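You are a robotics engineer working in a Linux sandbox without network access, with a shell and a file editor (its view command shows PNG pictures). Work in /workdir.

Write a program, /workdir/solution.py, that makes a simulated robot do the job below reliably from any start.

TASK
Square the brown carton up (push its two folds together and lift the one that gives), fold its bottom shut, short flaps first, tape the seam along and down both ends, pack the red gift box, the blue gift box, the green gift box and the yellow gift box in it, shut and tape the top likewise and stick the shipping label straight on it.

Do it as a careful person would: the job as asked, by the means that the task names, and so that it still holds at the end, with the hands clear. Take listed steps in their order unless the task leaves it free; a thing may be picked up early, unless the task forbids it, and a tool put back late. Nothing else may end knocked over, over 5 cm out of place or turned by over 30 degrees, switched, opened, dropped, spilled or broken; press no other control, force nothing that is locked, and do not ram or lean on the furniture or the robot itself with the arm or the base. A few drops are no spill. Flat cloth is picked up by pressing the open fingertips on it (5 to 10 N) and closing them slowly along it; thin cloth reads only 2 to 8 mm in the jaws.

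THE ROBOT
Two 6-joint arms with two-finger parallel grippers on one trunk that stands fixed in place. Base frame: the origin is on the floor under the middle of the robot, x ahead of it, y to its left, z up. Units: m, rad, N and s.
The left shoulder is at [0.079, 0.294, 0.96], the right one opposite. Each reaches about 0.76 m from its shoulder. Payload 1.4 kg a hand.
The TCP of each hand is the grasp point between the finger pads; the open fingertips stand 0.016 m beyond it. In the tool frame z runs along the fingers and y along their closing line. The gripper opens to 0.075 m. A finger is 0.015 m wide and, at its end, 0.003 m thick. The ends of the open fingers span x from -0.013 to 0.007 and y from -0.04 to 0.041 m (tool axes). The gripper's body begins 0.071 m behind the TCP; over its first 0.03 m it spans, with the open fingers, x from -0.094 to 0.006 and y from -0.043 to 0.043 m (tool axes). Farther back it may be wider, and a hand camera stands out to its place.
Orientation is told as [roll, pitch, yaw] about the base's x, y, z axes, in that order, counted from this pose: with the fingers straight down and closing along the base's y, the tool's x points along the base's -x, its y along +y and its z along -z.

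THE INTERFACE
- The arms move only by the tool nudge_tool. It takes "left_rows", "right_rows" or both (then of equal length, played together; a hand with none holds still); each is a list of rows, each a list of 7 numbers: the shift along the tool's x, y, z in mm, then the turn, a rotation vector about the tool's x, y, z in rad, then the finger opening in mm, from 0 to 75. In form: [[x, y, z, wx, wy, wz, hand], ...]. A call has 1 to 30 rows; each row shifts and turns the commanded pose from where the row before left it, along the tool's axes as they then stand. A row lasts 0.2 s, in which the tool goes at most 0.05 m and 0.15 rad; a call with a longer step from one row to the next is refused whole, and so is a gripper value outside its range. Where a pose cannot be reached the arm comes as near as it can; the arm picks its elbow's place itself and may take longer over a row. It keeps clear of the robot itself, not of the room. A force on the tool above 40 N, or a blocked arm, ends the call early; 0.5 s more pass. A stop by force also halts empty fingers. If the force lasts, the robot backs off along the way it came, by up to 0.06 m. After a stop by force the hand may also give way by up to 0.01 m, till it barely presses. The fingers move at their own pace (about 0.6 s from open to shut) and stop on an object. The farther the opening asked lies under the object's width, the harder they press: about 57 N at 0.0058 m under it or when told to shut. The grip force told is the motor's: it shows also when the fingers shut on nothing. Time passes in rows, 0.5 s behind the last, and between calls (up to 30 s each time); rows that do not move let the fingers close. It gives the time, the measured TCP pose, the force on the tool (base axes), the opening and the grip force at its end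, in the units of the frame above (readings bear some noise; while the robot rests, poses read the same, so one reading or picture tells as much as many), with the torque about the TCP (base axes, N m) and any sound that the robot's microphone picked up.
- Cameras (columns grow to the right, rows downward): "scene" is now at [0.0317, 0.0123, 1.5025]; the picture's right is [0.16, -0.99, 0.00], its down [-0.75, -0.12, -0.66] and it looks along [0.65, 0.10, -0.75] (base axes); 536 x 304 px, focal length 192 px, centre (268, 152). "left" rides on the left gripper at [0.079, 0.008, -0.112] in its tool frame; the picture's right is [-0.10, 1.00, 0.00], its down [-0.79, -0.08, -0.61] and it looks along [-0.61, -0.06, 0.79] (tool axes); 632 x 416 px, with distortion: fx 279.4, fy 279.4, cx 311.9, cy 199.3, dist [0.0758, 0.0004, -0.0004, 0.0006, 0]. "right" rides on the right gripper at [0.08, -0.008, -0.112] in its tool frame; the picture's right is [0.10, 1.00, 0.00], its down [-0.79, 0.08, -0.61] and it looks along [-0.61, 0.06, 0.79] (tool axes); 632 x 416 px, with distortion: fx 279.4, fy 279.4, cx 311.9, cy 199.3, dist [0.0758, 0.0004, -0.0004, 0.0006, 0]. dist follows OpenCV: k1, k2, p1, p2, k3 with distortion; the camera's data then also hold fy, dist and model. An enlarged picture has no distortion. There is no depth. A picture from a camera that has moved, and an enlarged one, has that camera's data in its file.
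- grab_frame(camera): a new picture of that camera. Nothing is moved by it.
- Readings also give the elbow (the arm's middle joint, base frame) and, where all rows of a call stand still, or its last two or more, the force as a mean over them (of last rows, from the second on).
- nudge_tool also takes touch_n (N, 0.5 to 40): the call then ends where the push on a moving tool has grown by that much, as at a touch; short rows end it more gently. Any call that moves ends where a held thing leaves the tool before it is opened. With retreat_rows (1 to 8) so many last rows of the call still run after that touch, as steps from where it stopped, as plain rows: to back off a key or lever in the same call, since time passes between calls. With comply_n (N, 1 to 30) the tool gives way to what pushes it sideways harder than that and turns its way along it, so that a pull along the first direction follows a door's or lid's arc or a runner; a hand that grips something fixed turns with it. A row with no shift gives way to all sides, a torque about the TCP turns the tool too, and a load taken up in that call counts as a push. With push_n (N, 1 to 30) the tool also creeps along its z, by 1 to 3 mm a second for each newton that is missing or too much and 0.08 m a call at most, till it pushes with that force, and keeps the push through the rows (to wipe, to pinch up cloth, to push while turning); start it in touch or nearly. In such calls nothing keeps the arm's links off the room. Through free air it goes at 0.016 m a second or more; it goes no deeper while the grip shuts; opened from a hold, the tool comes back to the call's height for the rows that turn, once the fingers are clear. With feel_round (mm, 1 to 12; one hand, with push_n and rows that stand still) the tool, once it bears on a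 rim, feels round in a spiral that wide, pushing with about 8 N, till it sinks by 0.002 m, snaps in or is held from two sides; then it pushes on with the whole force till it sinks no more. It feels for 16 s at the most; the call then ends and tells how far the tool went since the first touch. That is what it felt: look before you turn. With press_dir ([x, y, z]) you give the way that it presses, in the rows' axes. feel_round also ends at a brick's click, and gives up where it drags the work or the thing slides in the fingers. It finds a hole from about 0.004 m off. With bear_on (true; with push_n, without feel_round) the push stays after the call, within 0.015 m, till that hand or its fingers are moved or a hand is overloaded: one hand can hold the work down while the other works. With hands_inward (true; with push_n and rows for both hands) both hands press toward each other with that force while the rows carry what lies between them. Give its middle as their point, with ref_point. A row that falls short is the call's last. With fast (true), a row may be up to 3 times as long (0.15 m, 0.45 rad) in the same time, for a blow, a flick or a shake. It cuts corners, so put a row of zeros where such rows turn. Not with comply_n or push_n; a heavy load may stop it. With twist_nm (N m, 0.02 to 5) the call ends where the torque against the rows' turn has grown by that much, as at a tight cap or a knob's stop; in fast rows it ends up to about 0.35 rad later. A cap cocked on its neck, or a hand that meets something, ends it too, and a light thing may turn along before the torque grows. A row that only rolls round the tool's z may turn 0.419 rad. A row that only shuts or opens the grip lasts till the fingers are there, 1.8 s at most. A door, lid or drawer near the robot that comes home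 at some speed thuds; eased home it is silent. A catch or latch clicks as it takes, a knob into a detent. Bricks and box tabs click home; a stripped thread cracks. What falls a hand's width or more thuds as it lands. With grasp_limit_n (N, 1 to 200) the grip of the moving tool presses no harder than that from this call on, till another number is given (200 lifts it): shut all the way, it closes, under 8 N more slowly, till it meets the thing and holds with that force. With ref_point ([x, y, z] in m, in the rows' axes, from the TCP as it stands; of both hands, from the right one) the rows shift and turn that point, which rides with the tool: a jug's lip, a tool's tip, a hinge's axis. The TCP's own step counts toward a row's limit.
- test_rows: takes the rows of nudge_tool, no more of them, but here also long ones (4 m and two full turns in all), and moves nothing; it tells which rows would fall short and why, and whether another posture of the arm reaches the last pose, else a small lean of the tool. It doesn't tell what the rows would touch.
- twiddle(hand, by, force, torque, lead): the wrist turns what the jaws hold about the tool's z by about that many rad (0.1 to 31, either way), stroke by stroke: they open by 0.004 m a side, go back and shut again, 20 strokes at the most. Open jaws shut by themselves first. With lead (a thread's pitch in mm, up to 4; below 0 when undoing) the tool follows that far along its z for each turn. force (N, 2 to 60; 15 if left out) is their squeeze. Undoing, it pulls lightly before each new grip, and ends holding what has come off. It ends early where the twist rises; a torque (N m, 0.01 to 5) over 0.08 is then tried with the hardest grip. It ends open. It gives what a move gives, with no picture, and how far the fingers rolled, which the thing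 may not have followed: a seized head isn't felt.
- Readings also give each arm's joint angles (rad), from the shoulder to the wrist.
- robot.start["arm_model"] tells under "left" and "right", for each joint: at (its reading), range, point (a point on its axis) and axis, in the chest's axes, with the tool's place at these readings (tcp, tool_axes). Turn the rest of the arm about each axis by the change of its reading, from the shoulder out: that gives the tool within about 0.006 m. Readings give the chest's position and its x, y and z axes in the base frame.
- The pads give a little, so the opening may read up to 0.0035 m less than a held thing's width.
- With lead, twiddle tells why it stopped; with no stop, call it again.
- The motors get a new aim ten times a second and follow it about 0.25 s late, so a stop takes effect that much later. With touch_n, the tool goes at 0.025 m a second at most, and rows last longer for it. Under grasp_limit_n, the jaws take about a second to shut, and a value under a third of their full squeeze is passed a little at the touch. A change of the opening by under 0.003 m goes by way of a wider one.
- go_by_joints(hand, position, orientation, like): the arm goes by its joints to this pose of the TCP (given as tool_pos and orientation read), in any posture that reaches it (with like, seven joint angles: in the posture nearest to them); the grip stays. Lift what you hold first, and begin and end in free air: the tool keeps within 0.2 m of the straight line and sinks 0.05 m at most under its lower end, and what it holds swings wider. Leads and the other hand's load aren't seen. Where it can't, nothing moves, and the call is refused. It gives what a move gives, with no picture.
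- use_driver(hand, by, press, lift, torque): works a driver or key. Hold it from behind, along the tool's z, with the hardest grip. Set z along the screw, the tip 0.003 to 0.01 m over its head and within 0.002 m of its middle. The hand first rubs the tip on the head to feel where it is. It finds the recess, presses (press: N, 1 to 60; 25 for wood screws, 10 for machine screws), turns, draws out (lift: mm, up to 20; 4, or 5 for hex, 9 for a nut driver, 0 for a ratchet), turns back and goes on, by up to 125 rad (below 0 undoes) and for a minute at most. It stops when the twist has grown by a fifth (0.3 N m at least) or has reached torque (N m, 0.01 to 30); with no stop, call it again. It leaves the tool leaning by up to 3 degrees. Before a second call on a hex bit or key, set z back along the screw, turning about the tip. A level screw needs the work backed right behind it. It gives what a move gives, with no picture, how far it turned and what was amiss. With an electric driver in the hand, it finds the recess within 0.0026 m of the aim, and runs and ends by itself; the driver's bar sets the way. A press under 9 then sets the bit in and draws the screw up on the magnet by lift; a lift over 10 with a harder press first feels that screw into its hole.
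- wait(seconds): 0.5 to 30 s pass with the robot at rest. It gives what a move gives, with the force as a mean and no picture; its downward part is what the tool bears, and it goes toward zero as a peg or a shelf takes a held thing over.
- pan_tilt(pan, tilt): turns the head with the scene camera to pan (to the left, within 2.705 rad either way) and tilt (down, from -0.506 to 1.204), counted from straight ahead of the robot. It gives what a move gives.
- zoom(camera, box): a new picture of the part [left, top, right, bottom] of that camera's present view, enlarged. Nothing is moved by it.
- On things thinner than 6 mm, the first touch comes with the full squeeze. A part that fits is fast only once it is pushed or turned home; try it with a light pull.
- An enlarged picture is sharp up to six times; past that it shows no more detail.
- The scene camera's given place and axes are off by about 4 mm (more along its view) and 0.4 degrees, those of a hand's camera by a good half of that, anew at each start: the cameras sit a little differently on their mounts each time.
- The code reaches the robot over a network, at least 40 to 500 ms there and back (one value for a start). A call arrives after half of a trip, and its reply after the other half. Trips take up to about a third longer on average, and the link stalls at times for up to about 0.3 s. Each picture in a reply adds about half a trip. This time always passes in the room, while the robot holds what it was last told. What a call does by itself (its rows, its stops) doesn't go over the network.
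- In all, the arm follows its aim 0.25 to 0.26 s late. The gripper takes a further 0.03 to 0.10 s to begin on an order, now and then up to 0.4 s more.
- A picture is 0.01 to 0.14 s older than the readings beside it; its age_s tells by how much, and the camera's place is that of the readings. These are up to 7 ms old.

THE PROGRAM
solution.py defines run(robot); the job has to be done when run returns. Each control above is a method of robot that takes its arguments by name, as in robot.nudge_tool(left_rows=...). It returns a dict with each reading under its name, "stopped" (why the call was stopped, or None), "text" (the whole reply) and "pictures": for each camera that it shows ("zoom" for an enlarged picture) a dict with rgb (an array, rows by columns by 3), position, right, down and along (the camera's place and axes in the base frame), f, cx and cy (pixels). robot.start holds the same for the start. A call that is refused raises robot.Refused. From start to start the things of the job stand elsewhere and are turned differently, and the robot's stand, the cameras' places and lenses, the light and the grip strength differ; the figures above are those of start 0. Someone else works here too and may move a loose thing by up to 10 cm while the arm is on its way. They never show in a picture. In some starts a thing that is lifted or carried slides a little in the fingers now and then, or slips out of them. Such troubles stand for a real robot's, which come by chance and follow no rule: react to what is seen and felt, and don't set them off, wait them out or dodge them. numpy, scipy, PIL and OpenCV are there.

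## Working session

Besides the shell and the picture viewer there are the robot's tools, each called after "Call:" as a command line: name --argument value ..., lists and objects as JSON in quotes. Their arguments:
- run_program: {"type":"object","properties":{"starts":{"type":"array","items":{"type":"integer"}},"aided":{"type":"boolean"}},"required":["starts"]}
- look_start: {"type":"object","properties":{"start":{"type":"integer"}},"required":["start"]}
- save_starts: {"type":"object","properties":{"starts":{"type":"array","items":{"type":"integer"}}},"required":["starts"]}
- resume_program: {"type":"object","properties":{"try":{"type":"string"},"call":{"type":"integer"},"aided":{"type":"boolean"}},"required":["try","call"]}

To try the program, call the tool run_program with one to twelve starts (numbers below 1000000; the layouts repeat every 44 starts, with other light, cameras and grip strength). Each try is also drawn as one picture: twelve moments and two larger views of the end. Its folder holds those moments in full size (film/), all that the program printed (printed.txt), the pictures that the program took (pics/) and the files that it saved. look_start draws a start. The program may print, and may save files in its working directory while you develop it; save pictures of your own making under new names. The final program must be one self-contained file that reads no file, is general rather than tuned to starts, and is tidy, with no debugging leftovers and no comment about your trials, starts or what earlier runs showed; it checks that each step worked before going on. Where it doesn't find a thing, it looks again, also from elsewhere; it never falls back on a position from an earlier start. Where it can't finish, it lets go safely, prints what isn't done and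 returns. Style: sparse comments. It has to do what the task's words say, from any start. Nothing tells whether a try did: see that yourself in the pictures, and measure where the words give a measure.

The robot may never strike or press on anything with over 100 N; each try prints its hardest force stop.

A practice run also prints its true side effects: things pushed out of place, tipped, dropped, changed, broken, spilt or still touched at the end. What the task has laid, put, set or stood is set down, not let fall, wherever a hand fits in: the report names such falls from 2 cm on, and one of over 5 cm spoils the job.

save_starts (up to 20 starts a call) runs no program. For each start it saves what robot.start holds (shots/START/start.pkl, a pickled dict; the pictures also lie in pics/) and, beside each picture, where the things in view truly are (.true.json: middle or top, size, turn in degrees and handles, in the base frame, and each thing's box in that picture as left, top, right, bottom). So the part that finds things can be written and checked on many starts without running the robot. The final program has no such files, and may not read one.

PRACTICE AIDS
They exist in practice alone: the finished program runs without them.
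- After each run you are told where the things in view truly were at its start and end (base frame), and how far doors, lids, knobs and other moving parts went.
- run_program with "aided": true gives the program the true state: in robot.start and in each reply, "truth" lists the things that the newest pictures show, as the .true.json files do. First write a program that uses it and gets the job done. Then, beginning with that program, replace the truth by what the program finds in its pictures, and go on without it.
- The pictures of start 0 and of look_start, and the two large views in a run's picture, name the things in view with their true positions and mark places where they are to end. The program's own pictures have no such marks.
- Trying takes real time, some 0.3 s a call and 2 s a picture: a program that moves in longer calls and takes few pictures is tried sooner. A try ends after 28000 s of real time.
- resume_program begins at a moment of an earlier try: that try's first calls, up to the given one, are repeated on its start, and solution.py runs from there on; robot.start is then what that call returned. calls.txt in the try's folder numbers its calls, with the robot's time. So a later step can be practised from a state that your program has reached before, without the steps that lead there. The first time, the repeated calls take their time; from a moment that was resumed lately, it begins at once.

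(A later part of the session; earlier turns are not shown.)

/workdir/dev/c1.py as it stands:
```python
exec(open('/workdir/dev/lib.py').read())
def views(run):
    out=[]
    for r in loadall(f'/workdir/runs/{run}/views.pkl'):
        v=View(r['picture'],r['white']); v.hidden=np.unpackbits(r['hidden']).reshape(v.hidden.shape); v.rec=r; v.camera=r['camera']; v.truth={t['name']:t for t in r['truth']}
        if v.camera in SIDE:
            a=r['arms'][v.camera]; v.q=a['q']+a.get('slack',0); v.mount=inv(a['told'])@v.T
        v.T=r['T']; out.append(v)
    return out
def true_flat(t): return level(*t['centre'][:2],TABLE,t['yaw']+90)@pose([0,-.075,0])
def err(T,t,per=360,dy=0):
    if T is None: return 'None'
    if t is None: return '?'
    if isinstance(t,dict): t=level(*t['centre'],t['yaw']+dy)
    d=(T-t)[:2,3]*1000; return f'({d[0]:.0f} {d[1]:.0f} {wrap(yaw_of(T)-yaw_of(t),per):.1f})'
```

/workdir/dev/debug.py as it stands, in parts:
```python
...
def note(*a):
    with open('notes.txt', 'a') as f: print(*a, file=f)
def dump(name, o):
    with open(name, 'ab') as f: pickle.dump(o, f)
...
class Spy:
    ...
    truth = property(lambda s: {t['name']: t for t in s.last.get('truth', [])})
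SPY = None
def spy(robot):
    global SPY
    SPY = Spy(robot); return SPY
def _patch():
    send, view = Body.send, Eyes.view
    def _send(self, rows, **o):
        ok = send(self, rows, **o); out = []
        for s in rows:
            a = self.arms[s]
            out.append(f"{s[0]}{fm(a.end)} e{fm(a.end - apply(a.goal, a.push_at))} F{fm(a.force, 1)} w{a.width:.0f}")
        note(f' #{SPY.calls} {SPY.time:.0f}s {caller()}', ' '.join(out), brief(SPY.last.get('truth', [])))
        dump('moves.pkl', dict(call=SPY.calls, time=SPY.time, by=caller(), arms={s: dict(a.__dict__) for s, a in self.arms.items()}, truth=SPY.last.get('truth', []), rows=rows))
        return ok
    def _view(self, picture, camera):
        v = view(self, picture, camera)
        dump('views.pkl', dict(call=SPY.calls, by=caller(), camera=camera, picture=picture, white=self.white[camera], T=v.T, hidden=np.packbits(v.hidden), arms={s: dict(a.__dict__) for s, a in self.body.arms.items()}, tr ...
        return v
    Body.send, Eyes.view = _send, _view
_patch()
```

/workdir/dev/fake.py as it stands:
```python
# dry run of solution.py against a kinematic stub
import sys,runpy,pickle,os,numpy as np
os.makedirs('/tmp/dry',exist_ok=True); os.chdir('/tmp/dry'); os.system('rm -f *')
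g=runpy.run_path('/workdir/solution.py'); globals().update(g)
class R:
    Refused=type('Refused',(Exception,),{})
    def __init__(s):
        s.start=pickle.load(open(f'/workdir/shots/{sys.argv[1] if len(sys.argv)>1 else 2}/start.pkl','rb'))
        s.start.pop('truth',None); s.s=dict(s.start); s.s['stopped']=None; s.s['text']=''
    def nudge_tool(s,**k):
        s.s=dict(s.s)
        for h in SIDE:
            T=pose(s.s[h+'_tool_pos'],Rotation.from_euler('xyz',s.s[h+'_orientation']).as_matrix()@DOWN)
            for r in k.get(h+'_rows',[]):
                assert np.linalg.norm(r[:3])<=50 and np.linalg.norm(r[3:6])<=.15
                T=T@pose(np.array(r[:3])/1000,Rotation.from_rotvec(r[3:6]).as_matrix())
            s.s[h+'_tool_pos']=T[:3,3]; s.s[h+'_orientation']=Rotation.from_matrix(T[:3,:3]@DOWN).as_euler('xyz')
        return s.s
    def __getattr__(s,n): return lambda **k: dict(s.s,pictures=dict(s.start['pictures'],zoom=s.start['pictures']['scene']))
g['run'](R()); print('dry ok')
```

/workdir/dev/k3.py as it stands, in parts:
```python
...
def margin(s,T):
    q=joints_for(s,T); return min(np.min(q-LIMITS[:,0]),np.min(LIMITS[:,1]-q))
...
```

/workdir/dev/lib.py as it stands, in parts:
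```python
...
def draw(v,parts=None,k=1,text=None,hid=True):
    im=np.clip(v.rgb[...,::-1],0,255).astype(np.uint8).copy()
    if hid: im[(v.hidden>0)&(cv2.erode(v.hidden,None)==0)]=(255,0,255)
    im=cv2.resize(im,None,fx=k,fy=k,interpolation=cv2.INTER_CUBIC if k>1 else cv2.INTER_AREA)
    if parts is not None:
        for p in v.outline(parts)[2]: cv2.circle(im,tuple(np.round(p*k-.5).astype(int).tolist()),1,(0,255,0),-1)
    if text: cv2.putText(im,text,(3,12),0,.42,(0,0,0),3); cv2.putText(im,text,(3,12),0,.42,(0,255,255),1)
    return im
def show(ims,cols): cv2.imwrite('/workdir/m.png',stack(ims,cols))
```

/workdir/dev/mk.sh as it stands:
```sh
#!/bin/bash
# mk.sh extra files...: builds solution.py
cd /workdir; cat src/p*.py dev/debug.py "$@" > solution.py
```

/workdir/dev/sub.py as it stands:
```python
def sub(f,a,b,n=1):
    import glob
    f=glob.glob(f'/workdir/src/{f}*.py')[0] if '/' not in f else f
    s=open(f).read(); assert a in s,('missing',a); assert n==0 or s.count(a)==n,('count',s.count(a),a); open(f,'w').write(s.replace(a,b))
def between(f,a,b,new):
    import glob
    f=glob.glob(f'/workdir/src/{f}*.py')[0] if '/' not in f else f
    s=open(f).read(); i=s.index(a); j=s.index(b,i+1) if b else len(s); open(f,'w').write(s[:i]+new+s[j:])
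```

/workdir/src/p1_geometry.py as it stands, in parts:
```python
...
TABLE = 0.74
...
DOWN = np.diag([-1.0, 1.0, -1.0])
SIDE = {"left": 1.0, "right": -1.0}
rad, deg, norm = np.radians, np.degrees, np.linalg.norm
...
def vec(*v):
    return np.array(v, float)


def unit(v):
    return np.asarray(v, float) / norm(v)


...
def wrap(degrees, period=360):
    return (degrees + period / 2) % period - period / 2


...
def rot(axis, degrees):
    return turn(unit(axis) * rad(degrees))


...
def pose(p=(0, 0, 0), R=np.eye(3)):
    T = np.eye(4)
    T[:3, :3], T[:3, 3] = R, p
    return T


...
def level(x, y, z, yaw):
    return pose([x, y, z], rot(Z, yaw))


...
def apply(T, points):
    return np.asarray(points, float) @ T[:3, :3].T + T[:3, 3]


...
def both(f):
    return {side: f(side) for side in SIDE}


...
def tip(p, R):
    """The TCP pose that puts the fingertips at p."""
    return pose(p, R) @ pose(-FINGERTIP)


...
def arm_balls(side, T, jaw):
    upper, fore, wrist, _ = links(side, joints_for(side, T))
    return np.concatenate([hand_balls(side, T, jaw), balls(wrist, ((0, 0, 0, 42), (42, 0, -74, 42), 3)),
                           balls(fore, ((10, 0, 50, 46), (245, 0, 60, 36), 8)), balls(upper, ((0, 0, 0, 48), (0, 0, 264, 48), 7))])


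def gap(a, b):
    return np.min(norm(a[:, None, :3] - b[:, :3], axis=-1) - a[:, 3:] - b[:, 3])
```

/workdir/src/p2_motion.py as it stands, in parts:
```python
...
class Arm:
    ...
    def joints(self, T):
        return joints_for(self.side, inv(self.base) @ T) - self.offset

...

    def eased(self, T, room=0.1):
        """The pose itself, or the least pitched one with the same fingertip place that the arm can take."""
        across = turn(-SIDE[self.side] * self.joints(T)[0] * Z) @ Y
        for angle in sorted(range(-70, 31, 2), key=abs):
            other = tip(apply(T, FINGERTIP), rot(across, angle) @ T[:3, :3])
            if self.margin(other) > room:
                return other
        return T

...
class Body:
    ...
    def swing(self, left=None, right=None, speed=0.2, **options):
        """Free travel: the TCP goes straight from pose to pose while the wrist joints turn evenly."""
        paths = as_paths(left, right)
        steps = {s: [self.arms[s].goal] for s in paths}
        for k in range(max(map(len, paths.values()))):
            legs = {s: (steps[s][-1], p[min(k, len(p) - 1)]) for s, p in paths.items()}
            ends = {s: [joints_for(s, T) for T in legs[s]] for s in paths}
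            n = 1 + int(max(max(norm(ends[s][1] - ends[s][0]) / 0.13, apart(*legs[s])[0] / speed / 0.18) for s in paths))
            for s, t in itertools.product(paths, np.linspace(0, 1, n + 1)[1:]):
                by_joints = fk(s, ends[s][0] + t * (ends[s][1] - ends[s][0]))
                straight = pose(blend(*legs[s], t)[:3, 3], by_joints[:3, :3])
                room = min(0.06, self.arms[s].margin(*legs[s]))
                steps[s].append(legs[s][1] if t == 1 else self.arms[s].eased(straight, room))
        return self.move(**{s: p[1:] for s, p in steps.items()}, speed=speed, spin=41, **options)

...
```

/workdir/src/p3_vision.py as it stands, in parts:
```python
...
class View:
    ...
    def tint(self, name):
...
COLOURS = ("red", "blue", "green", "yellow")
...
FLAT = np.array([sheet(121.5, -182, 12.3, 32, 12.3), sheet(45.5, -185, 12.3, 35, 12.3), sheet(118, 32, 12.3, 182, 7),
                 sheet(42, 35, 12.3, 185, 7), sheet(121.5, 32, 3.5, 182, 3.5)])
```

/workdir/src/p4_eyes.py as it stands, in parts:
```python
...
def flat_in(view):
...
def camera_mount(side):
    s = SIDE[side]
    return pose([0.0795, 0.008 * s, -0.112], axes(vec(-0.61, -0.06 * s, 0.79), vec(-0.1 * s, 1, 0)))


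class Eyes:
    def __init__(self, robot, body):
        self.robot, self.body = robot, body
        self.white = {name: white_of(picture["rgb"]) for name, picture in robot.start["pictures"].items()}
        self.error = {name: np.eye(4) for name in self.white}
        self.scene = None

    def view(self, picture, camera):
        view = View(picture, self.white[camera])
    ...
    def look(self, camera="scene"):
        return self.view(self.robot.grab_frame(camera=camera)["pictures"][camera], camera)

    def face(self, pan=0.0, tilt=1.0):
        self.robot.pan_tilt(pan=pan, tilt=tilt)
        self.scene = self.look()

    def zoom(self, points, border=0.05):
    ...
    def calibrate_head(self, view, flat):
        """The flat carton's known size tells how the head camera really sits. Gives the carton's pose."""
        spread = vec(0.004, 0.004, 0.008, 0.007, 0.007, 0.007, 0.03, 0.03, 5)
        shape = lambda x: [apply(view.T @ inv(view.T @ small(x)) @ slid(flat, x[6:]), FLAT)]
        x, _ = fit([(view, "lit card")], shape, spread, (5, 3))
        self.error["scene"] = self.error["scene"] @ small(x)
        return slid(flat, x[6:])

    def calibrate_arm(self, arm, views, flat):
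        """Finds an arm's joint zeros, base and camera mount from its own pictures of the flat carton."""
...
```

View /workdir/m.png

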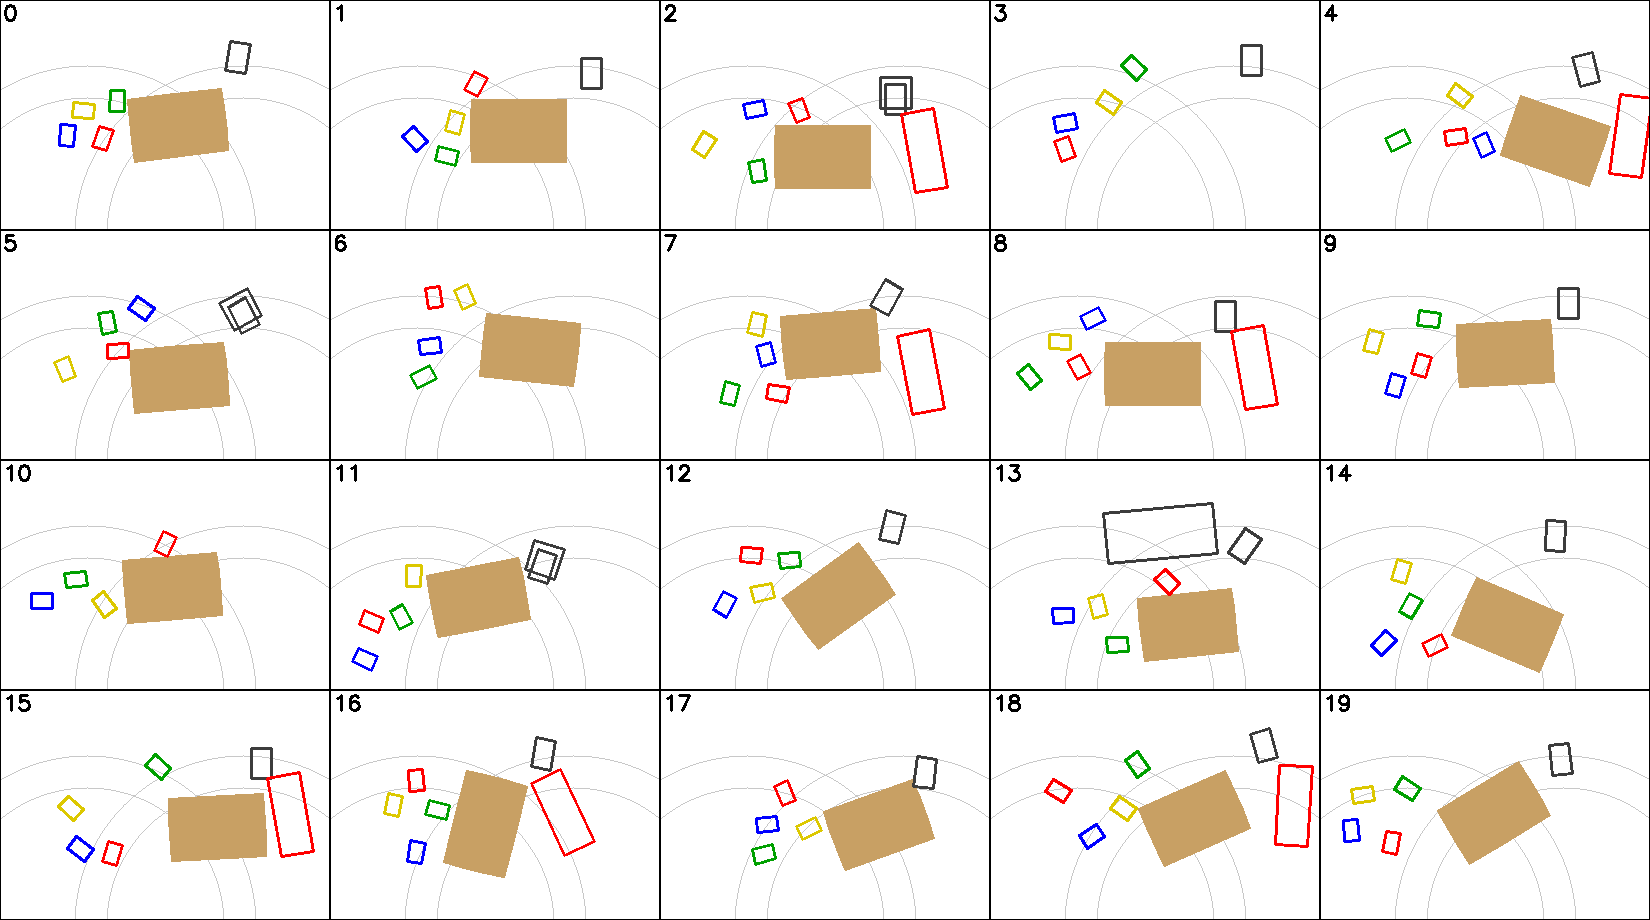

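```bash
cd /workdir && python3 - <<'E'
exec(open('dev/sub.py').read())
sub('p1','''def gap(a, b):
    return np.min(norm(a[:, None, :3] - b[:, :3], axis=-1) - a[:, 3:] - b[:, 3])
''','''def gap(a, b):
    return np.min(norm(a[:, None, :3] - b[:, :3], axis=-1) - a[:, 3:] - b[:, 3])


def room(spheres, blocks):
    least = 1.0
    for corners in blocks:
        edges = corners[[4, 2, 1]] - corners[0]
        size = norm(edges, axis=1)
        d = abs((spheres[:, :3] - corners.mean(0)) @ (edges.T / size)) - size / 2
        least = min(least, np.min(norm(np.maximum(d, 0), axis=1) + np.minimum(d.max(1), 0) - spheres[:, 3]))
    return least
''')
sub('p2','def eased(self, T, room=0.1):','def eased(self, T, spare=0.1):')
sub('p2','if self.margin(other) > room:','if self.margin(other) > spare:')
sub('p2','room = min(0.06, self.arms[s].margin(*legs[s]))','spare = min(0.06, self.arms[s].margin(*legs[s]))')
sub('p2','eased(straight, room)','eased(straight, spare)')
sub('p4','''class Eyes:''','''def viewpoints(arm, middle, other_arm, count=9):
    """Postures, as unlike each other as may be, in which a hand's camera looks at a point of the table."""
    s, mount, pool = SIDE[arm.side], camera_mount(arm.side), []
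    for yaw, lean, pitch, far in itertools.product((-30, 0, 45, 90, 120), (0, 20, 40), (0, 20, 40), (0.26, 0.32, 0.38, 0.44)):
        T = pose(middle, rot(X, -s * lean) @ rot(Y, -pitch) @ rot(Z, -s * yaw) @ DOWN) @ pose(-apply(mount, far * unit([0, -0.25, 1])))
        if arm.margin(T) > 0.12 and (T @ mount)[2, 3] > TABLE + 0.5 * far:
            spheres = arm_balls(arm.side, T, 75)
            x, y, z, r = spheres.T
            if min(z - r) > TABLE + 0.1 and max(x + r) < 0.6 and max(s * y + r) < 0.45 and min(x[:40]) > 0.13 and gap(spheres, other_arm) > 0.06:
                pool.append((arm.joints(T) * [2, 2, 1.5, 1, 1, 0.7], T))
    chosen = pool[:1]
    while len(chosen) < min(count, len(pool)):
        chosen.append(max(pool, key=lambda a: min(norm(a[0] - b[0]) for b in chosen)))
    return [T for _, T in sorted(chosen, key=lambda a: -a[0][5])]


class Eyes:''')
between('dev/debug.py','SPY = None','def _patch','''SPY = None
def spy(robot):
    global SPY
    SPY = Spy(robot); return SPY
class _P(pickle.Pickler):
    def persistent_id(s, o):
        if o is SPY: return 'SPY'
        if isinstance(o, type) and globals().get(o.__name__) is o and o.__name__ != 'Rotation': return o.__name__
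class _U(pickle.Unpickler):
    def persistent_load(s, n): return globals()[n]
def save_state(job, k):
    r = SPY.wait(seconds=0.5)
    with open(f"state_{r['time']:.2f}_{r['left_tool_pos'][0]:.3f}.pkl", 'wb') as f: _P(f).dump((k, SPY.calls, job))
def load_state(start):
    import glob
    f = sorted(glob.glob(f"/workdir/runs/*/state_*.pkl"), key=lambda f: (round(abs(float(f[:-4].split('_')[-2]) - start['time']) + 50 * abs(float(f[:-4].split('_')[-1]) - start['left_tool_pos'][0]), 2), -os.path.getmtime(f)))[0]
    k, SPY.calls, job = _U(open(f, 'rb')).load(); note('resumed', f, start['time'])
    return k, job
def run(robot, upto=99):
    robot = spy(robot)
    first, job = load_state(robot.start) if robot.start['time'] > 1 else (0, Job(robot))
    for k, (name, step) in list(enumerate(job.steps()))[first:UPTO]:
        if k > first: save_state(job, k)
        note(f'== {k} {name} @{SPY.calls} {SPY.time:.0f}s')
        try: step()
        except Exception as e:
            import traceback
            note('FAILED', name, repr(e), '' if isinstance(e, Trouble) else traceback.format_exc()); print('FAILED', name, e)
            job.eyes.zoom(vec(.43, 0, .8), .25); return
    if UPTO > first: save_state(job, UPTO)
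    note(f'== end @{SPY.calls} {SPY.time:.0f}s'); after(job)
UPTO = 99
def after(job): pass
''')
E
cat > src/p5_job.py <<'E'


# ---------------------------------------------------------------- the job

PARK = both(lambda s: pose([0.33, 0.33 * SIDE[s], 1.15], rot(Y, -60) @ DOWN))


class Job(Body):
    def __init__(self, robot):
        super().__init__(robot)
        self.eyes = Eyes(robot, self)

    def steps(self):
        return [("survey", self.survey)]

    def park(self, *sides):
        self.swing(**{s: PARK[s] for s in sides or SIDE})

    def survey(self):
        self.park()
        self.eyes.face()
        self.flat = flat_in(self.eyes.scene)
        view = self.eyes.zoom(apply(self.flat, FLAT))
        self.flat = self.eyes.calibrate_head(view, flat_in(view))
        for arm, other in ((self.left, self.right), (self.right, self.left)):
            views = []
            for T in viewpoints(arm, self.flat[:3, 3], arm_balls(other.side, other.at, 75)):
                self.swing(**{arm.side: T}, rest=2)
                views.append(self.eyes.look(arm.side))
            self.park(arm.side)
            note(self.eyes.calibrate_arm(arm, views, self.flat), deg(arm.offset))
E
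cat > dev/x2.py <<'E'
def after(job):
    e=job.eyes; e.face(); t=SPY.truth
    for y in (.28,-.28): e.zoom(vec(.5,y,TABLE),.3)
    for n,s in [(c+' gift box',.07) for c in COLOURS]+[('red tape gun',.19),('shipping label',.1)]:
        if n in t: e.zoom(vec(*t[n]['centre']),s)
    for c in COLOURS:
        g=t.get(c+' gift box')
        if g and g['centre'][0]<.56 and g['centre'][1]<.42:
            T=job.left.eased(level(*g['centre'],wrap(g['yaw']+90+30,180)-30)@tip([0,0,.09],DOWN))
            job.swing(left=T,rest=2); e.look('left')
E
dev/mk.sh dev/x2.py; OMP_NUM_THREADS=1 python3 dev/fake.py 2; tail -5 /tmp/dry/notes.txt
```

```text
dry ok
 #38 0s survey:706 r(407 -155 969) e(-2 2 -3) F(0 0 0) w75 
 #40 0s survey:706 r(314 -225 907) e(2 2 4) F(0 0 0) w75 
 #42 0s park:695 r(348 -335 1142) e(2 -5 -3) F(0 0 0) w75 
True [ 1.11    0.0038  0.0417 -0.1196 -0.0343 -0.0282]
== end @43 0s
```

Call:
run_program --starts '[1,3,5,6,8,11,15,16]' --aided true

```text
start 1: the program ran to its end; ended at 101 s after 59 calls; force stops 0; side effects: none; picture: runs/034_start1/film.png
truly, at the start (base frame, m): brown carton middle [0.46, -0.015, 0.742], turned -90.0 degrees; red gift box middle [0.641, 0.076, 0.756], turned -118.0 degrees; brown carton inside top [0.42, -0.015, 0.818], turned -90.0 degrees; blue gift box middle [0.428, 0.309, 0.756], turned 133.0 degrees; green gift box middle [0.363, 0.186, 0.756], turned -14.0 degrees; yellow gift box middle [0.493, 0.156, 0.756], turned -106.0 degrees; shipping label middle [0.68, -0.37, 0.815], turned -90.0 degrees; brown carton back bottom flap middle [0.376, -0.165, 0.751], turned to 0.0 degrees (shut 90.0, open 0.0); brown carton front bottom flap middle [0.376, -0.015, 0.742], turned to 0.0 degrees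 (shut 90.0, open 0.0); brown carton left bottom flap middle [0.38, 0.02, 0.748], turned to 0.0 degrees (shut 90.0, open 0.0); brown carton back wall middle [0.46, -0.165, 0.751], turned to 178.0 degrees (shut 90.0, open 0.0); brown carton left wall middle [0.46, 0.02, 0.748], turned to 2.0 degrees (shut 90.0, open 0.0); brown carton back top flap middle [0.544, -0.165, 0.751], turned to 0.0 degrees (shut 90.0, open 0.0); brown carton front top flap middle [0.544, -0.015, 0.742], turned to 0.0 degrees (shut 90.0, open 0.0); brown carton left top flap middle [0.54, 0.02, 0.748], turned to 0.0 degrees (shut 90.0, open 0.0)
truly, at the end (base frame, m): brown carton middle [0.46, -0.015, 0.742], turned -90.0 degrees; red gift box middle [0.641, 0.076, 0.756], turned -118.0 degrees; brown carton inside top [0.42, -0.015, 0.818], turned -90.0 degrees; blue gift box middle [0.428, 0.309, 0.756], turned 133.0 degrees; green gift box middle [0.363, 0.186, 0.756], turned -14.0 degrees; yellow gift box middle [0.493, 0.156, 0.756], turned -106.0 degrees; shipping label middle [0.68, -0.37, 0.815], turned -90.0 degrees; brown carton left wall middle [0.46, 0.02, 0.748], turned to 2.0 degrees (shut 90.0, open 0.0); brown carton left top flap middle [0.54, 0.02, 0.748], turned to 0.0 degrees (shut 90.0, open 0.0); brown carton left bottom flap middle [0.38, 0.02, 0.748], turned to 0.0 degrees (shut 90.0, open 0.0); brown carton front top flap middle [0.544, -0.015, 0.742], turned to 0.0 degrees (shut 90.0, open 0.0); brown carton front bottom flap middle [0.376, -0.015, 0.742], turned to 0.0 degrees (shut 90.0, open 0.0); brown carton back wall middle [0.46, -0.165, 0.751], turned to 178.0 degrees (shut 90.0, open 0.0); brown carton back top flap middle [0.544, -0.165, 0.751], turned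 to 0.0 degrees (shut 90.0, open 0.0); brown carton back bottom flap middle [0.376, -0.165, 0.751], turned to 0.0 degrees (shut 90.0, open 0.0); leaflet middle [0.844, 0.03, 0.873], turned -90.0 degrees
truly, parts that move: brown carton back bottom flap turns from 90 (shut) to 0 (open) degrees: 0 at the start, 0 to 0 on the way, 0 at the end; brown carton front bottom flap turns from 90 (shut) to 0 (open) degrees: 0 at the start, 0 to 0 on the way, 0 at the end; brown carton left bottom flap turns from 90 (shut) to 0 (open) degrees: 0 at the start, 0 to 0 on the way, 0 at the end; brown carton back wall turns from 90 (shut) to 0 (open) degrees: 178 at the start, 178 to 178 on the way, 178 at the end; brown carton left wall turns from 90 (shut) to 0 (open) degrees: 2 at the start, 2 to 2 on the way, 2 at the end; brown carton back top flap turns from 90 (shut) to 0 (open) degrees: 0 at the start, 0 to 0 on the way, 0 at the end; brown carton front top flap turns from 90 (shut) to 0 (open) degrees: 0 at the start, 0 to 0 on the way, 0 at the end; brown carton left top flap turns from 90 (shut) to 0 (open) degrees: 0 at the start, 0 to 0 on the way, 0 at the end

start 3: the program ran to its end; ended at 105 s after 56 calls; force stops 0; side effects: none; picture: runs/034_start3/film.png
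truly, at the start (base frame, m): red gift box middle [0.39, 0.347, 0.756], turned -70.0 degrees; brown carton inside top [0.47, -0.015, 0.818], turned -90.0 degrees; blue gift box middle [0.49, 0.346, 0.756], turned -169.0 degrees; green gift box middle [0.702, 0.083, 0.756], turned 136.0 degrees; yellow gift box middle [0.57, 0.179, 0.756], turned -36.0 degrees; shipping label middle [0.73, -0.37, 0.815], turned -90.0 degrees; brown carton left bottom flap middle [0.43, 0.02, 0.748], turned to 0.0 degrees (shut 90.0, open 0.0); brown carton back bottom flap middle [0.426, -0.165, 0.751], turned to 0.0 degrees (shut 90.0, open 0.0); brown carton front bottom flap middle [0.426, -0.015, 0.742], turned to 0.0 degrees (shut 90.0, open 0.0); brown carton right bottom flap middle [0.43, -0.2, 0.744], turned to -0.0 degrees (shut 90.0, open 0.0); brown carton left wall middle [0.51, 0.02, 0.748], turned to 2.0 degrees (shut 90.0, open 0.0); brown carton back wall middle [0.51, -0.165, 0.751], turned to 178.0 degrees (shut 90.0, open 0.0); brown carton left top flap middle [0.59, 0.02, 0.748], turned to 0.0 degrees (shut 90.0, open 0.0); brown carton front top flap middle [0.594, -0.015, 0.742], turned to 0.0 degrees (shut 90.0, open 0.0); brown carton back top flap middle [0.594, -0.165, 0.751], turned to 0.0 degrees (shut 90.0, open 0.0)
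truly, at the end (base frame, m): brown carton middle [0.51, -0.015, 0.742], turned -90.0 degrees; red gift box middle [0.39, 0.347, 0.756], turned -70.0 degrees; brown carton inside top [0.47, -0.015, 0.818], turned -90.0 degrees; blue gift box middle [0.49, 0.346, 0.756], turned -169.0 degrees; green gift box middle [0.702, 0.083, 0.756], turned 136.0 degrees; yellow gift box middle [0.57, 0.179, 0.756], turned -36.0 degrees; shipping label middle [0.73, -0.37, 0.815], turned -90.0 degrees; brown carton left wall middle [0.51, 0.02, 0.748], turned to 2.0 degrees (shut 90.0, open 0.0); brown carton left bottom flap middle [0.43, 0.02, 0.748], turned to 0.0 degrees (shut 90.0, open 0.0); brown carton left top flap middle [0.59, 0.02, 0.748], turned to 0.0 degrees (shut 90.0, open 0.0); brown carton front bottom flap middle [0.426, -0.015, 0.742], turned to 0.0 degrees (shut 90.0, open 0.0)
truly, parts that move: brown carton left bottom flap turns from 90 (shut) to 0 (open) degrees: 0 at the start, 0 to 0 on the way, 0 at the end; brown carton back bottom flap turns from 90 (shut) to 0 (open) degrees: 0 at the start, 0 to 0 on the way, 0 at the end; brown carton front bottom flap turns from 90 (shut) to 0 (open) degrees: 0 at the start, 0 to 0 on the way, 0 at the end; brown carton right bottom flap turns from 90 (shut) to 0 (open) degrees: -0 at the start, -0 to -0 on the way, -0 at the end; brown carton left wall turns from 90 (shut) to 0 (open) degrees: 2 at the start, 2 to 2 on the way, 2 at the end; brown carton back wall turns from 90 (shut) to 0 (open) degrees: 178 at the start, 178 to 178 on the way, 178 at the end; brown carton left top flap turns from 90 (shut) to 0 (open) degrees: 0 at the start, 0 to 0 on the way, 0 at the end; brown carton front top flap turns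 from 90 (shut) to 0 (open) degrees: 0 at the start, 0 to 0 on the way, 0 at the end

start 5: the program ran to its end; ended at 118 s after 57 calls; force stops 0; side effects: none; picture: runs/034_start5/film.png
truly, at the start (base frame, m): brown carton middle [0.389, 0.022, 0.742], turned -85.0 degrees; red gift box middle [0.498, 0.183, 0.756], turned 2.0 degrees; brown carton inside top [0.349, 0.019, 0.818], turned -85.0 degrees; blue gift box middle [0.66, 0.092, 0.756], turned -35.0 degrees; green gift box middle [0.607, 0.224, 0.756], turned -79.0 degrees; yellow gift box middle [0.428, 0.386, 0.756], turned 111.0 degrees; shipping label middle [0.634, -0.301, 0.815], turned -62.0 degrees; brown carton back bottom flap middle [0.319, -0.135, 0.751], turned to 0.0 degrees (shut 90.0, open 0.0); brown carton back wall middle [0.403, -0.127, 0.751], turned to 178.0 degrees (shut 90.0, open 0.0); brown carton front bottom flap middle [0.305, 0.015, 0.742], turned to 0.0 degrees (shut 90.0, open 0.0); brown carton left bottom flap middle [0.306, 0.05, 0.748], turned to 0.0 degrees (shut 90.0, open 0.0); brown carton back top flap middle [0.486, -0.119, 0.751], turned to 0.0 degrees (shut 90.0, open 0.0); brown carton left wall middle [0.386, 0.057, 0.748], turned to 2.0 degrees (shut 90.0, open 0.0); brown carton front top flap middle [0.472, 0.03, 0.742], turned to 0.0 degrees (shut 90.0, open 0.0); brown carton left top flap middle [0.465, 0.064, 0.748], turned to 0.0 degrees (shut 90.0, open 0.0); label feeder middle [0.657, -0.289, 0.777], turned -62.0 degrees
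truly, at the end (base frame, m): red gift box middle [0.498, 0.183, 0.756], turned 2.0 degrees; brown carton inside top [0.349, 0.019, 0.818], turned -85.0 degrees; blue gift box middle [0.66, 0.092, 0.756], turned -35.0 degrees; green gift box middle [0.607, 0.224, 0.756], turned -79.0 degrees; yellow gift box middle [0.428, 0.386, 0.756], turned 111.0 degrees; shipping label middle [0.634, -0.301, 0.815], turned -62.0 degrees; brown carton left top flap middle [0.465, 0.064, 0.748], turned to 0.0 degrees (shut 90.0, open 0.0); brown carton left wall middle [0.386, 0.057, 0.748], turned to 2.0 degrees (shut 90.0, open 0.0); brown carton left bottom flap middle [0.306, 0.05, 0.748], turned to 0.0 degrees (shut 90.0, open 0.0); brown carton front top flap middle [0.472, 0.03, 0.742], turned to 0.0 degrees (shut 90.0, open 0.0); brown carton front bottom flap middle [0.305, 0.015, 0.742], turned to 0.0 degrees (shut 90.0, open 0.0); brown carton back bottom flap middle [0.319, -0.135, 0.751], turned to 0.0 degrees (shut 90.0, open 0.0); brown carton back wall middle [0.403, -0.127, 0.751], turned to 178.0 degrees (shut 90.0, open 0.0)
truly, parts that move: brown carton back bottom flap turns from 90 (shut) to 0 (open) degrees: 0 at the start, 0 to 0 on the way, 0 at the end; brown carton back wall turns from 90 (shut) to 0 (open) degrees: 178 at the start, 178 to 178 on the way, 178 at the end; brown carton front bottom flap turns from 90 (shut) to 0 (open) degrees: 0 at the start, 0 to 0 on the way, 0 at the end; brown carton left bottom flap turns from 90 (shut) to 0 (open) degrees: 0 at the start, 0 to 0 on the way, 0 at the end; brown carton back top flap turns from 90 (shut) to 0 (open) degrees: 0 at the start, 0 to 0 on the way, 0 at the end; brown carton left wall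 turns from 90 (shut) to 0 (open) degrees: 2 at the start, 2 to 2 on the way, 2 at the end; brown carton front top flap turns from 90 (shut) to 0 (open) degrees: 0 at the start, 0 to 0 on the way, 0 at the end; brown carton left top flap turns from 90 (shut) to 0 (open) degrees: 0 at the start, 0 to 0 on the way, 0 at the end

start 6: the program ran to its end; ended at 112 s after 56 calls; force stops 0; side effects: none; picture: runs/034_start6/film.png
truly, at the start (base frame, m): brown carton middle [0.51, -0.059, 0.742], turned -96.0 degrees; red gift box middle [0.704, 0.236, 0.756], turned 98.0 degrees; brown carton inside top [0.471, -0.055, 0.818], turned -96.0 degrees; blue gift box middle [0.517, 0.252, 0.756], turned 7.0 degrees; green gift box middle [0.398, 0.277, 0.756], turned -151.0 degrees; yellow gift box middle [0.704, 0.117, 0.756], turned -66.0 degrees; brown carton back bottom flap middle [0.41, -0.199, 0.751], turned to 0.0 degrees (shut 90.0, open 0.0); brown carton front bottom flap middle [0.427, -0.05, 0.742], turned to 0.0 degrees (shut 90.0, open 0.0); brown carton left bottom flap middle [0.434, -0.015, 0.748], turned to 0.0 degrees (shut 90.0, open 0.0); brown carton back wall middle [0.493, -0.208, 0.751], turned to 178.0 degrees (shut 90.0, open 0.0); brown carton left wall middle [0.514, -0.024, 0.748], turned to 2.0 degrees (shut 90.0, open 0.0); brown carton back top flap middle [0.577, -0.217, 0.751], turned to 0.0 degrees (shut 90.0, open 0.0); brown carton front top flap middle [0.593, -0.068, 0.742], turned to 0.0 degrees (shut 90.0, open 0.0); brown carton left top flap middle [0.593, -0.033, 0.748], turned to 0.0 degrees (shut 90.0, open 0.0)
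truly, at the end (base frame, m): brown carton middle [0.51, -0.059, 0.742], turned -96.0 degrees; red gift box middle [0.704, 0.236, 0.756], turned 98.0 degrees; brown carton inside top [0.471, -0.055, 0.818], turned -96.0 degrees; blue gift box middle [0.517, 0.252, 0.756], turned 7.0 degrees; green gift box middle [0.398, 0.277, 0.756], turned -151.0 degrees; yellow gift box middle [0.704, 0.117, 0.756], turned -66.0 degrees; shipping label middle [0.696, -0.305, 0.815], turned -81.0 degrees; brown carton left bottom flap middle [0.434, -0.015, 0.748], turned to 0.0 degrees (shut 90.0, open 0.0); brown carton left wall middle [0.514, -0.024, 0.748], turned to 2.0 degrees (shut 90.0, open 0.0); brown carton front bottom flap middle [0.427, -0.05, 0.742], turned to 0.0 degrees (shut 90.0, open 0.0); brown carton left top flap middle [0.593, -0.033, 0.748], turned to 0.0 degrees (shut 90.0, open 0.0); brown carton back bottom flap middle [0.41, -0.199, 0.751], turned to 0.0 degrees (shut 90.0, open 0.0)
truly, parts that move: brown carton back bottom flap turns from 90 (shut) to 0 (open) degrees: 0 at the start, 0 to 0 on the way, 0 at the end; brown carton front bottom flap turns from 90 (shut) to 0 (open) degrees: 0 at the start, 0 to 0 on the way, 0 at the end; brown carton left bottom flap turns from 90 (shut) to 0 (open) degrees: 0 at the start, 0 to 0 on the way, 0 at the end; brown carton back wall turns from 90 (shut) to 0 (open) degrees: 178 at the start, 178 to 178 on the way, 178 at the end; brown carton left wall turns from 90 (shut) to 0 (open) degrees: 2 at the start, 2 to 2 on the way, 2 at the end; brown carton back top flap turns from 90 (shut) to 0 (open) degrees: 0 at the start, 0 to 0 on the way, 0 at the end; brown carton front top flap turns from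 90 (shut) to 0 (open) degrees: 0 at the start, 0 to 0 on the way, 0 at the end; brown carton left top flap turns from 90 (shut) to 0 (open) degrees: 0 at the start, 0 to 0 on the way, 0 at the end

start 8: the program ran to its end; ended at 104 s after 57 calls; force stops 0; side effects: none; picture: runs/034_start8/film.png
truly, at the start (base frame, m): brown carton middle [0.41, 0.085, 0.742], turned -90.0 degrees; red gift box middle [0.436, 0.294, 0.756], turned -61.0 degrees; brown carton inside top [0.37, 0.085, 0.818], turned -90.0 degrees; blue gift box middle [0.623, 0.241, 0.756], turned 27.0 degrees; green gift box middle [0.397, 0.485, 0.756], turned 129.0 degrees; yellow gift box middle [0.533, 0.367, 0.756], turned -2.0 degrees; shipping label middle [0.63, -0.27, 0.815], turned -90.0 degrees; brown carton back bottom flap middle [0.326, -0.065, 0.751], turned to 0.0 degrees (shut 90.0, open 0.0); brown carton back wall middle [0.41, -0.065, 0.751], turned to 178.0 degrees (shut 90.0, open 0.0); brown carton front bottom flap middle [0.326, 0.085, 0.742], turned to 0.0 degrees (shut 90.0, open 0.0); brown carton left bottom flap middle [0.33, 0.12, 0.748], turned to 0.0 degrees (shut 90.0, open 0.0); brown carton back top flap middle [0.494, -0.065, 0.751], turned to 0.0 degrees (shut 90.0, open 0.0); brown carton left wall middle [0.41, 0.12, 0.748], turned to 2.0 degrees (shut 90.0, open 0.0); brown carton front top flap middle [0.494, 0.085, 0.742], turned to 0.0 degrees (shut 90.0, open 0.0); brown carton left top flap middle [0.49, 0.12, 0.748], turned to 0.0 degrees (shut 90.0, open 0.0); red tape gun middle [0.434, -0.381, 0.769], turned 10.0 degrees
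truly, at the end (base frame, m): brown carton middle [0.41, 0.085, 0.742], turned -90.0 degrees; red gift box middle [0.436, 0.294, 0.756], turned -61.0 degrees; brown carton inside top [0.37, 0.085, 0.818], turned -90.0 degrees; blue gift box middle [0.623, 0.241, 0.756], turned 27.0 degrees; green gift box middle [0.397, 0.485, 0.756], turned 129.0 degrees; yellow gift box middle [0.533, 0.367, 0.756], turned -2.0 degrees; shipping label middle [0.63, -0.27, 0.815], turned -90.0 degrees; brown carton left top flap middle [0.49, 0.12, 0.748], turned to 0.0 degrees (shut 90.0, open 0.0); brown carton left wall middle [0.41, 0.12, 0.748], turned to 2.0 degrees (shut 90.0, open 0.0); brown carton front top flap middle [0.494, 0.085, 0.742], turned to 0.0 degrees (shut 90.0, open 0.0); brown carton left bottom flap middle [0.33, 0.12, 0.748], turned to 0.0 degrees (shut 90.0, open 0.0); leaflet middle [0.794, 0.13, 0.873], turned -90.0 degrees; brown carton front bottom flap middle [0.326, 0.085, 0.742], turned to 0.0 degrees (shut 90.0, open 0.0); red tape gun middle [0.434, -0.381, 0.769], turned 10.0 degrees; brown carton back top flap middle [0.494, -0.065, 0.751], turned to 0.0 degrees (shut 90.0, open 0.0)
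truly, parts that move: brown carton back bottom flap turns from 90 (shut) to 0 (open) degrees: 0 at the start, 0 to 0 on the way, 0 at the end; brown carton back wall turns from 90 (shut) to 0 (open) degrees: 178 at the start, 178 to 178 on the way, 178 at the end; brown carton front bottom flap turns from 90 (shut) to 0 (open) degrees: 0 at the start, 0 to 0 on the way, 0 at the end; brown carton left bottom flap turns from 90 (shut) to 0 (open) degrees: 0 at the start, 0 to 0 on the way, 0 at the end; brown carton back top flap turns from 90 (shut) to 0 (open) degrees: 0 at the start, 0 to 0 on the way, 0 at the end; brown carton left wall turns from 90 (shut) to 0 (open) degrees: 2 at the start, 2 to 2 on the way, 2 at the end; brown carton front top flap turns from 90 (shut) to 0 (open) degrees: 0 at the start, 0 to 0 on the way, 0 at the end; brown carton left top flap turns from 90 (shut) to 0 (open) degrees: 0 at the start, 0 to 0 on the way, 0 at the end

start 11: the program ran to its end; ended at 105 s after 58 calls; force stops 0; side effects: none; picture: runs/034_start11/film.png
truly, at the start (base frame, m): brown carton middle [0.419, 0.139, 0.742], turned -79.0 degrees; red gift box middle [0.342, 0.477, 0.756], turned 157.0 degrees; brown carton inside top [0.381, 0.132, 0.818], turned -79.0 degrees; blue gift box middle [0.198, 0.501, 0.756], turned 155.0 degrees; green gift box middle [0.359, 0.362, 0.756], turned 118.0 degrees; yellow gift box middle [0.518, 0.314, 0.756], turned 89.0 degrees; shipping label middle [0.555, -0.182, 0.815], turned -108.0 degrees; brown carton back bottom flap middle [0.365, -0.024, 0.751], turned to 0.0 degrees (shut 90.0, open 0.0); brown carton front bottom flap middle [0.337, 0.124, 0.742], turned to 0.0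 degrees (shut 90.0, open 0.0); brown carton left bottom flap middle [0.334, 0.159, 0.748], turned to 0.0 degrees (shut 90.0, open 0.0); brown carton back wall middle [0.447, -0.008, 0.751], turned to 178.0 degrees (shut 90.0, open 0.0); brown carton left wall middle [0.413, 0.174, 0.748], turned to 2.0 degrees (shut 90.0, open 0.0); brown carton back top flap middle [0.53, 0.008, 0.751], turned to 0.0 degrees (shut 90.0, open 0.0); brown carton front top flap middle [0.502, 0.155, 0.742], turned to 0.0 degrees (shut 90.0, open 0.0); brown carton left top flap middle [0.491, 0.189, 0.748], turned to 0.0 degrees (shut 90.0, open 0.0); label feeder middle [0.58, -0.19, 0.777], turned -108.0 degrees
truly, at the end (base frame, m): brown carton middle [0.419, 0.139, 0.742], turned -79.0 degrees; red gift box middle [0.342, 0.477, 0.756], turned 157.0 degrees; brown carton inside top [0.381, 0.132, 0.818], turned -79.0 degrees; blue gift box middle [0.198, 0.501, 0.756], turned 155.0 degrees; green gift box middle [0.359, 0.362, 0.756], turned 118.0 degrees; yellow gift box middle [0.518, 0.314, 0.756], turned 89.0 degrees; shipping label middle [0.555, -0.182, 0.815], turned -108.0 degrees; brown carton left top flap middle [0.491, 0.189, 0.748], turned to 0.0 degrees (shut 90.0, open 0.0); leaflet middle [0.688, 0.21, 0.873], turned -87.0 degrees; brown carton front top flap middle [0.502, 0.155, 0.742], turned to 0.0 degrees (shut 90.0, open 0.0); brown carton left wall middle [0.413, 0.174, 0.748], turned to 2.0 degrees (shut 90.0, open 0.0); brown carton left bottom flap middle [0.334, 0.159, 0.748], turned to 0.0 degrees (shut 90.0, open 0.0); brown carton front bottom flap middle [0.337, 0.124, 0.742], turned to 0.0 degrees (shut 90.0, open 0.0); brown carton back top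 flap middle [0.53, 0.008, 0.751], turned to 0.0 degrees (shut 90.0, open 0.0); brown carton back wall middle [0.447, -0.008, 0.751], turned to 178.0 degrees (shut 90.0, open 0.0); red tape gun middle [0.342, -0.362, 0.769], turned 2.0 degrees
truly, parts that move: brown carton back bottom flap turns from 90 (shut) to 0 (open) degrees: 0 at the start, 0 to 0 on the way, 0 at the end; brown carton front bottom flap turns from 90 (shut) to 0 (open) degrees: 0 at the start, 0 to 0 on the way, 0 at the end; brown carton left bottom flap turns from 90 (shut) to 0 (open) degrees: 0 at the start, 0 to 0 on the way, 0 at the end; brown carton back wall turns from 90 (shut) to 0 (open) degrees: 178 at the start, 178 to 178 on the way, 178 at the end; brown carton left wall turns from 90 (shut) to 0 (open) degrees: 2 at the start, 2 to 2 on the way, 2 at the end; brown carton back top flap turns from 90 (shut) to 0 (open) degrees: 0 at the start, 0 to 0 on the way, 0 at the end; brown carton front top flap turns from 90 (shut) to 0 (open) degrees: 0 at the start, 0 to 0 on the way, 0 at the end; brown carton left top flap turns from 90 (shut) to 0 (open) degrees: 0 at the start, 0 to 0 on the way, 0 at the end

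start 15: the program ran to its end; ended at 6 s after 4 calls; force stops 0; side effects: none; picture: runs/034_start15/film.png
truly, at the start (base frame, m): brown carton middle [0.43, -0.125, 0.742], turned -87.0 degrees; red gift box middle [0.334, 0.204, 0.756], turned -107.0 degrees; brown carton inside top [0.391, -0.127, 0.818], turned -87.0 degrees; blue gift box middle [0.352, 0.327, 0.756], turned 143.0 degrees; green gift box middle [0.666, 0.028, 0.756], turned 138.0 degrees; yellow gift box middle [0.508, 0.363, 0.756], turned 138.0 degrees; shipping label middle [0.68, -0.37, 0.815], turned -90.0 degrees; brown carton front bottom flap middle [0.347, -0.129, 0.742], turned to 0.0 degrees (shut 90.0, open 0.0); brown carton left bottom flap middle [0.348, -0.094, 0.748], turned to 0.0 degrees (shut 90.0, open 0.0); brown carton back bottom flap middle [0.355, -0.279, 0.751], turned to 0.0 degrees (shut 90.0, open 0.0); brown carton left wall middle [0.428, -0.089, 0.748], turned to 2.0 degrees (shut 90.0, open 0.0); brown carton back wall middle [0.439, -0.274, 0.751], turned to 178.0 degrees (shut 90.0, open 0.0); brown carton front top flap middle [0.514, -0.12, 0.742], turned to 0.0 degrees (shut 90.0, open 0.0); brown carton left top flap middle [0.508, -0.085, 0.748], turned to 0.0 degrees (shut 90.0, open 0.0); brown carton back top flap middle [0.523, -0.269, 0.751], turned to 0.0 degrees (shut 90.0, open 0.0); red tape gun middle [0.484, -0.481, 0.769], turned 10.0 degrees
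truly, at the end (base frame, m): brown carton middle [0.43, -0.125, 0.742], turned -87.0 degrees; red gift box middle [0.334, 0.204, 0.756], turned -107.0 degrees; brown carton inside top [0.391, -0.127, 0.818], turned -87.0 degrees; blue gift box middle [0.352, 0.327, 0.756], turned 143.0 degrees; green gift box middle [0.666, 0.028, 0.756], turned 138.0 degrees; yellow gift box middle [0.508, 0.363, 0.756], turned 138.0 degrees; shipping label middle [0.68, -0.37, 0.815], turned -90.0 degrees; brown carton back bottom flap middle [0.355, -0.279, 0.751], turned to 0.0 degrees (shut 90.0, open 0.0); brown carton back wall middle [0.439, -0.274, 0.751], turned to 178.0 degrees (shut 90.0, open 0.0)
truly, parts that move: brown carton front bottom flap turns from 90 (shut) to 0 (open) degrees: 0 at the start, 0 to 0 on the way, 0 at the end; brown carton left bottom flap turns from 90 (shut) to 0 (open) degrees: 0 at the start, 0 to 0 on the way, 0 at the end; brown carton back bottom flap turns from 90 (shut) to 0 (open) degrees: 0 at the start, 0 to 0 on the way, 0 at the end; brown carton left wall turns from 90 (shut) to 0 (open) degrees: 2 at the start, 2 to 2 on the way, 2 at the end; brown carton back wall turns from 90 (shut) to 0 (open) degrees: 178 at the start, 178 to 178 on the way, 178 at the end; brown carton front top flap turns from 90 (shut) to 0 (open) degrees: 0 at the start, 0 to 0 on the way, 0 at the end; brown carton left top flap turns from 90 (shut) to 0 (open) degrees: 0 at the start, 0 to 0 on the way, 0 at the end; brown carton back top flap turns from 90 (shut) to 0 (open) degrees: 0 at the start, 0 to 0 on the way, 0 at the end
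FAILED survey 'NoneType' object is not subscriptable

start 16: the program ran to its end; ended at 105 s after 59 calls; force stops 0; side effects: none; picture: runs/034_start16/film.png
truly, at the start (base frame, m): brown carton middle [0.374, 0.057, 0.742], turned -14.0 degrees; red gift box middle [0.616, 0.304, 0.756], turned -86.0 degrees; brown carton inside top [0.364, 0.019, 0.818], turned -14.0 degrees; blue gift box middle [0.339, 0.305, 0.756], turned 81.0 degrees; green gift box middle [0.501, 0.222, 0.756], turned -14.0 degrees; yellow gift box middle [0.52, 0.392, 0.756], turned 78.0 degrees; shipping label middle [0.717, -0.185, 0.815], turned -100.0 degrees; brown carton left bottom flap middle [0.32, -0.011, 0.748], turned to 0.0 degrees (shut 90.0, open 0.0); brown carton front bottom flap middle [0.353, -0.024, 0.742], turned to 0.0 degrees (shut 90.0, open 0.0); brown carton left wall middle [0.34, 0.066, 0.748], turned to 2.0 degrees (shut 90.0, open 0.0); brown carton left top flap middle [0.36, 0.144, 0.748], turned to 0.0 degrees (shut 90.0, open 0.0); brown carton front top flap middle [0.395, 0.139, 0.742], turned to 0.0 degrees (shut 90.0, open 0.0); brown carton back bottom flap middle [0.499, -0.061, 0.751], turned to 0.0 degrees (shut 90.0, open 0.0); brown carton back wall middle [0.519, 0.02, 0.751], turned to 178.0 degrees (shut 90.0, open 0.0); brown carton back top flap middle [0.54, 0.101, 0.751], turned to 0.0 degrees (shut 90.0, open 0.0); red tape gun middle [0.493, -0.259, 0.769], turned 25.0 degrees
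truly, at the end (base frame, m): red gift box middle [0.616, 0.304, 0.756], turned -86.0 degrees; brown carton inside top [0.364, 0.019, 0.818], turned -14.0 degrees; blue gift box middle [0.339, 0.305, 0.756], turned 81.0 degrees; green gift box middle [0.501, 0.222, 0.756], turned -14.0 degrees; yellow gift box middle [0.52, 0.392, 0.756], turned 78.0 degrees; shipping label middle [0.717, -0.185, 0.815], turned -100.0 degrees; brown carton front top flap middle [0.395, 0.139, 0.742], turned to 0.0 degrees (shut 90.0, open 0.0); brown carton left top flap middle [0.36, 0.144, 0.748], turned to 0.0 degrees (shut 90.0, open 0.0); brown carton back top flap middle [0.54, 0.101, 0.751], turned to 0.0 degrees (shut 90.0, open 0.0); brown carton right top flap middle [0.573, 0.089, 0.744], turned to -0.0 degrees (shut 90.0, open 0.0); brown carton left wall middle [0.34, 0.066, 0.748], turned to 2.0 degrees (shut 90.0, open 0.0); leaflet middle [0.796, 0.133, 0.873], turned -87.0 degrees; brown carton back wall middle [0.519, 0.02, 0.751], turned to 178.0 degrees (shut 90.0, open 0.0); red tape gun middle [0.493, -0.259, 0.769], turned 25.0 degrees
truly, parts that move: brown carton left bottom flap turns from 90 (shut) to 0 (open) degrees: 0 at the start, 0 to 0 on the way, 0 at the end; brown carton front bottom flap turns from 90 (shut) to 0 (open) degrees: 0 at the start, 0 to 0 on the way, 0 at the end; brown carton left wall turns from 90 (shut) to 0 (open) degrees: 2 at the start, 2 to 2 on the way, 2 at the end; brown carton left top flap turns from 90 (shut) to 0 (open) degrees: 0 at the start, 0 to 0 on the way, 0 at the end; brown carton front top flap turns from 90 (shut) to 0 (open) degrees: 0 at the start, 0 to 0 on the way, 0 at the end; brown carton back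 bottom flap turns from 90 (shut) to 0 (open) degrees: 0 at the start, 0 to 0 on the way, 0 at the end; brown carton back wall turns from 90 (shut) to 0 (open) degrees: 178 at the start, 178 to 178 on the way, 178 at the end; brown carton back top flap turns from 90 (shut) to 0 (open) degrees: 0 at the start, 0 to 0 on the way, 0 at the end
```

```bash
cd /workdir; grep -h -e True -e False -e '>' runs/034_*/notes.txt | cut -c1-150 | head -20; cat > dev/c7.py <<'E'
exec(open('/workdir/dev/c1.py').read())
ims=[]
for n in (1,5,11,16):
    V=[v for v in views(f'034_start{n}') if v.camera=='scene']
    ims+=[draw(V[2],k=.75),draw(V[4],k=.75),draw(V[-2],k=.75),draw(V[-1],k=.75)]
V=views('034_start15'); ims.append(draw(V[0],k=.75)); im=draw(V[0]); im[V[0].tint('card')>0]=(0,0,255); ims.append(im[40:268,70:472])
V=views('034_start8'); ims+=[draw(V[-1],k=.55),draw(V[-5],k=.75)]
show(ims,4)
E
OMP_NUM_THREADS=1 python3 dev/c7.py
```

```text
True [-0.0918  1.6404 -0.4689 -2.9752  0.5629 -0.5134]
True [ 0.6557  0.1668  0.8025 -2.9974  2.3884  2.0066]
True [ 0.4312 -0.3586  1.2599  3.1341  0.8971  0.2977]
True [-0.2844  1.0306 -0.2561  0.1467 -2.5469  1.3351]
True [ 0.6721  0.4751 -0.5927 -2.2825  1.7189 -2.1271]
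True [-0.5698  0.2903  0.2723  0.4335 -2.7873  2.0464]
True [ 0.7008  0.5269 -0.1178  1.8666  1.529  -1.887 ]
True [ 0.0361  0.6135  0.5105 -2.8907  0.4811  1.9859]
True [ 0.1008  0.5194 -0.1325 -4.0338  0.6222  0.8019]
True [0.3898 0.3161 1.0675 1.8228 0.3396 1.588 ]
True [ 0.4393 -0.0385 -0.3079 -0.8296  2.6909 -0.6837]
True [-0.386   0.0819  0.2953 -3.2655 -3.1284 -4.5166]
True [-0.5356  0.1515  1.0234  1.4589 -1.5806  1.4886]
True [ 0.3599 -0.2792  1.6039  3.4587  0.5094  1.8911]
```

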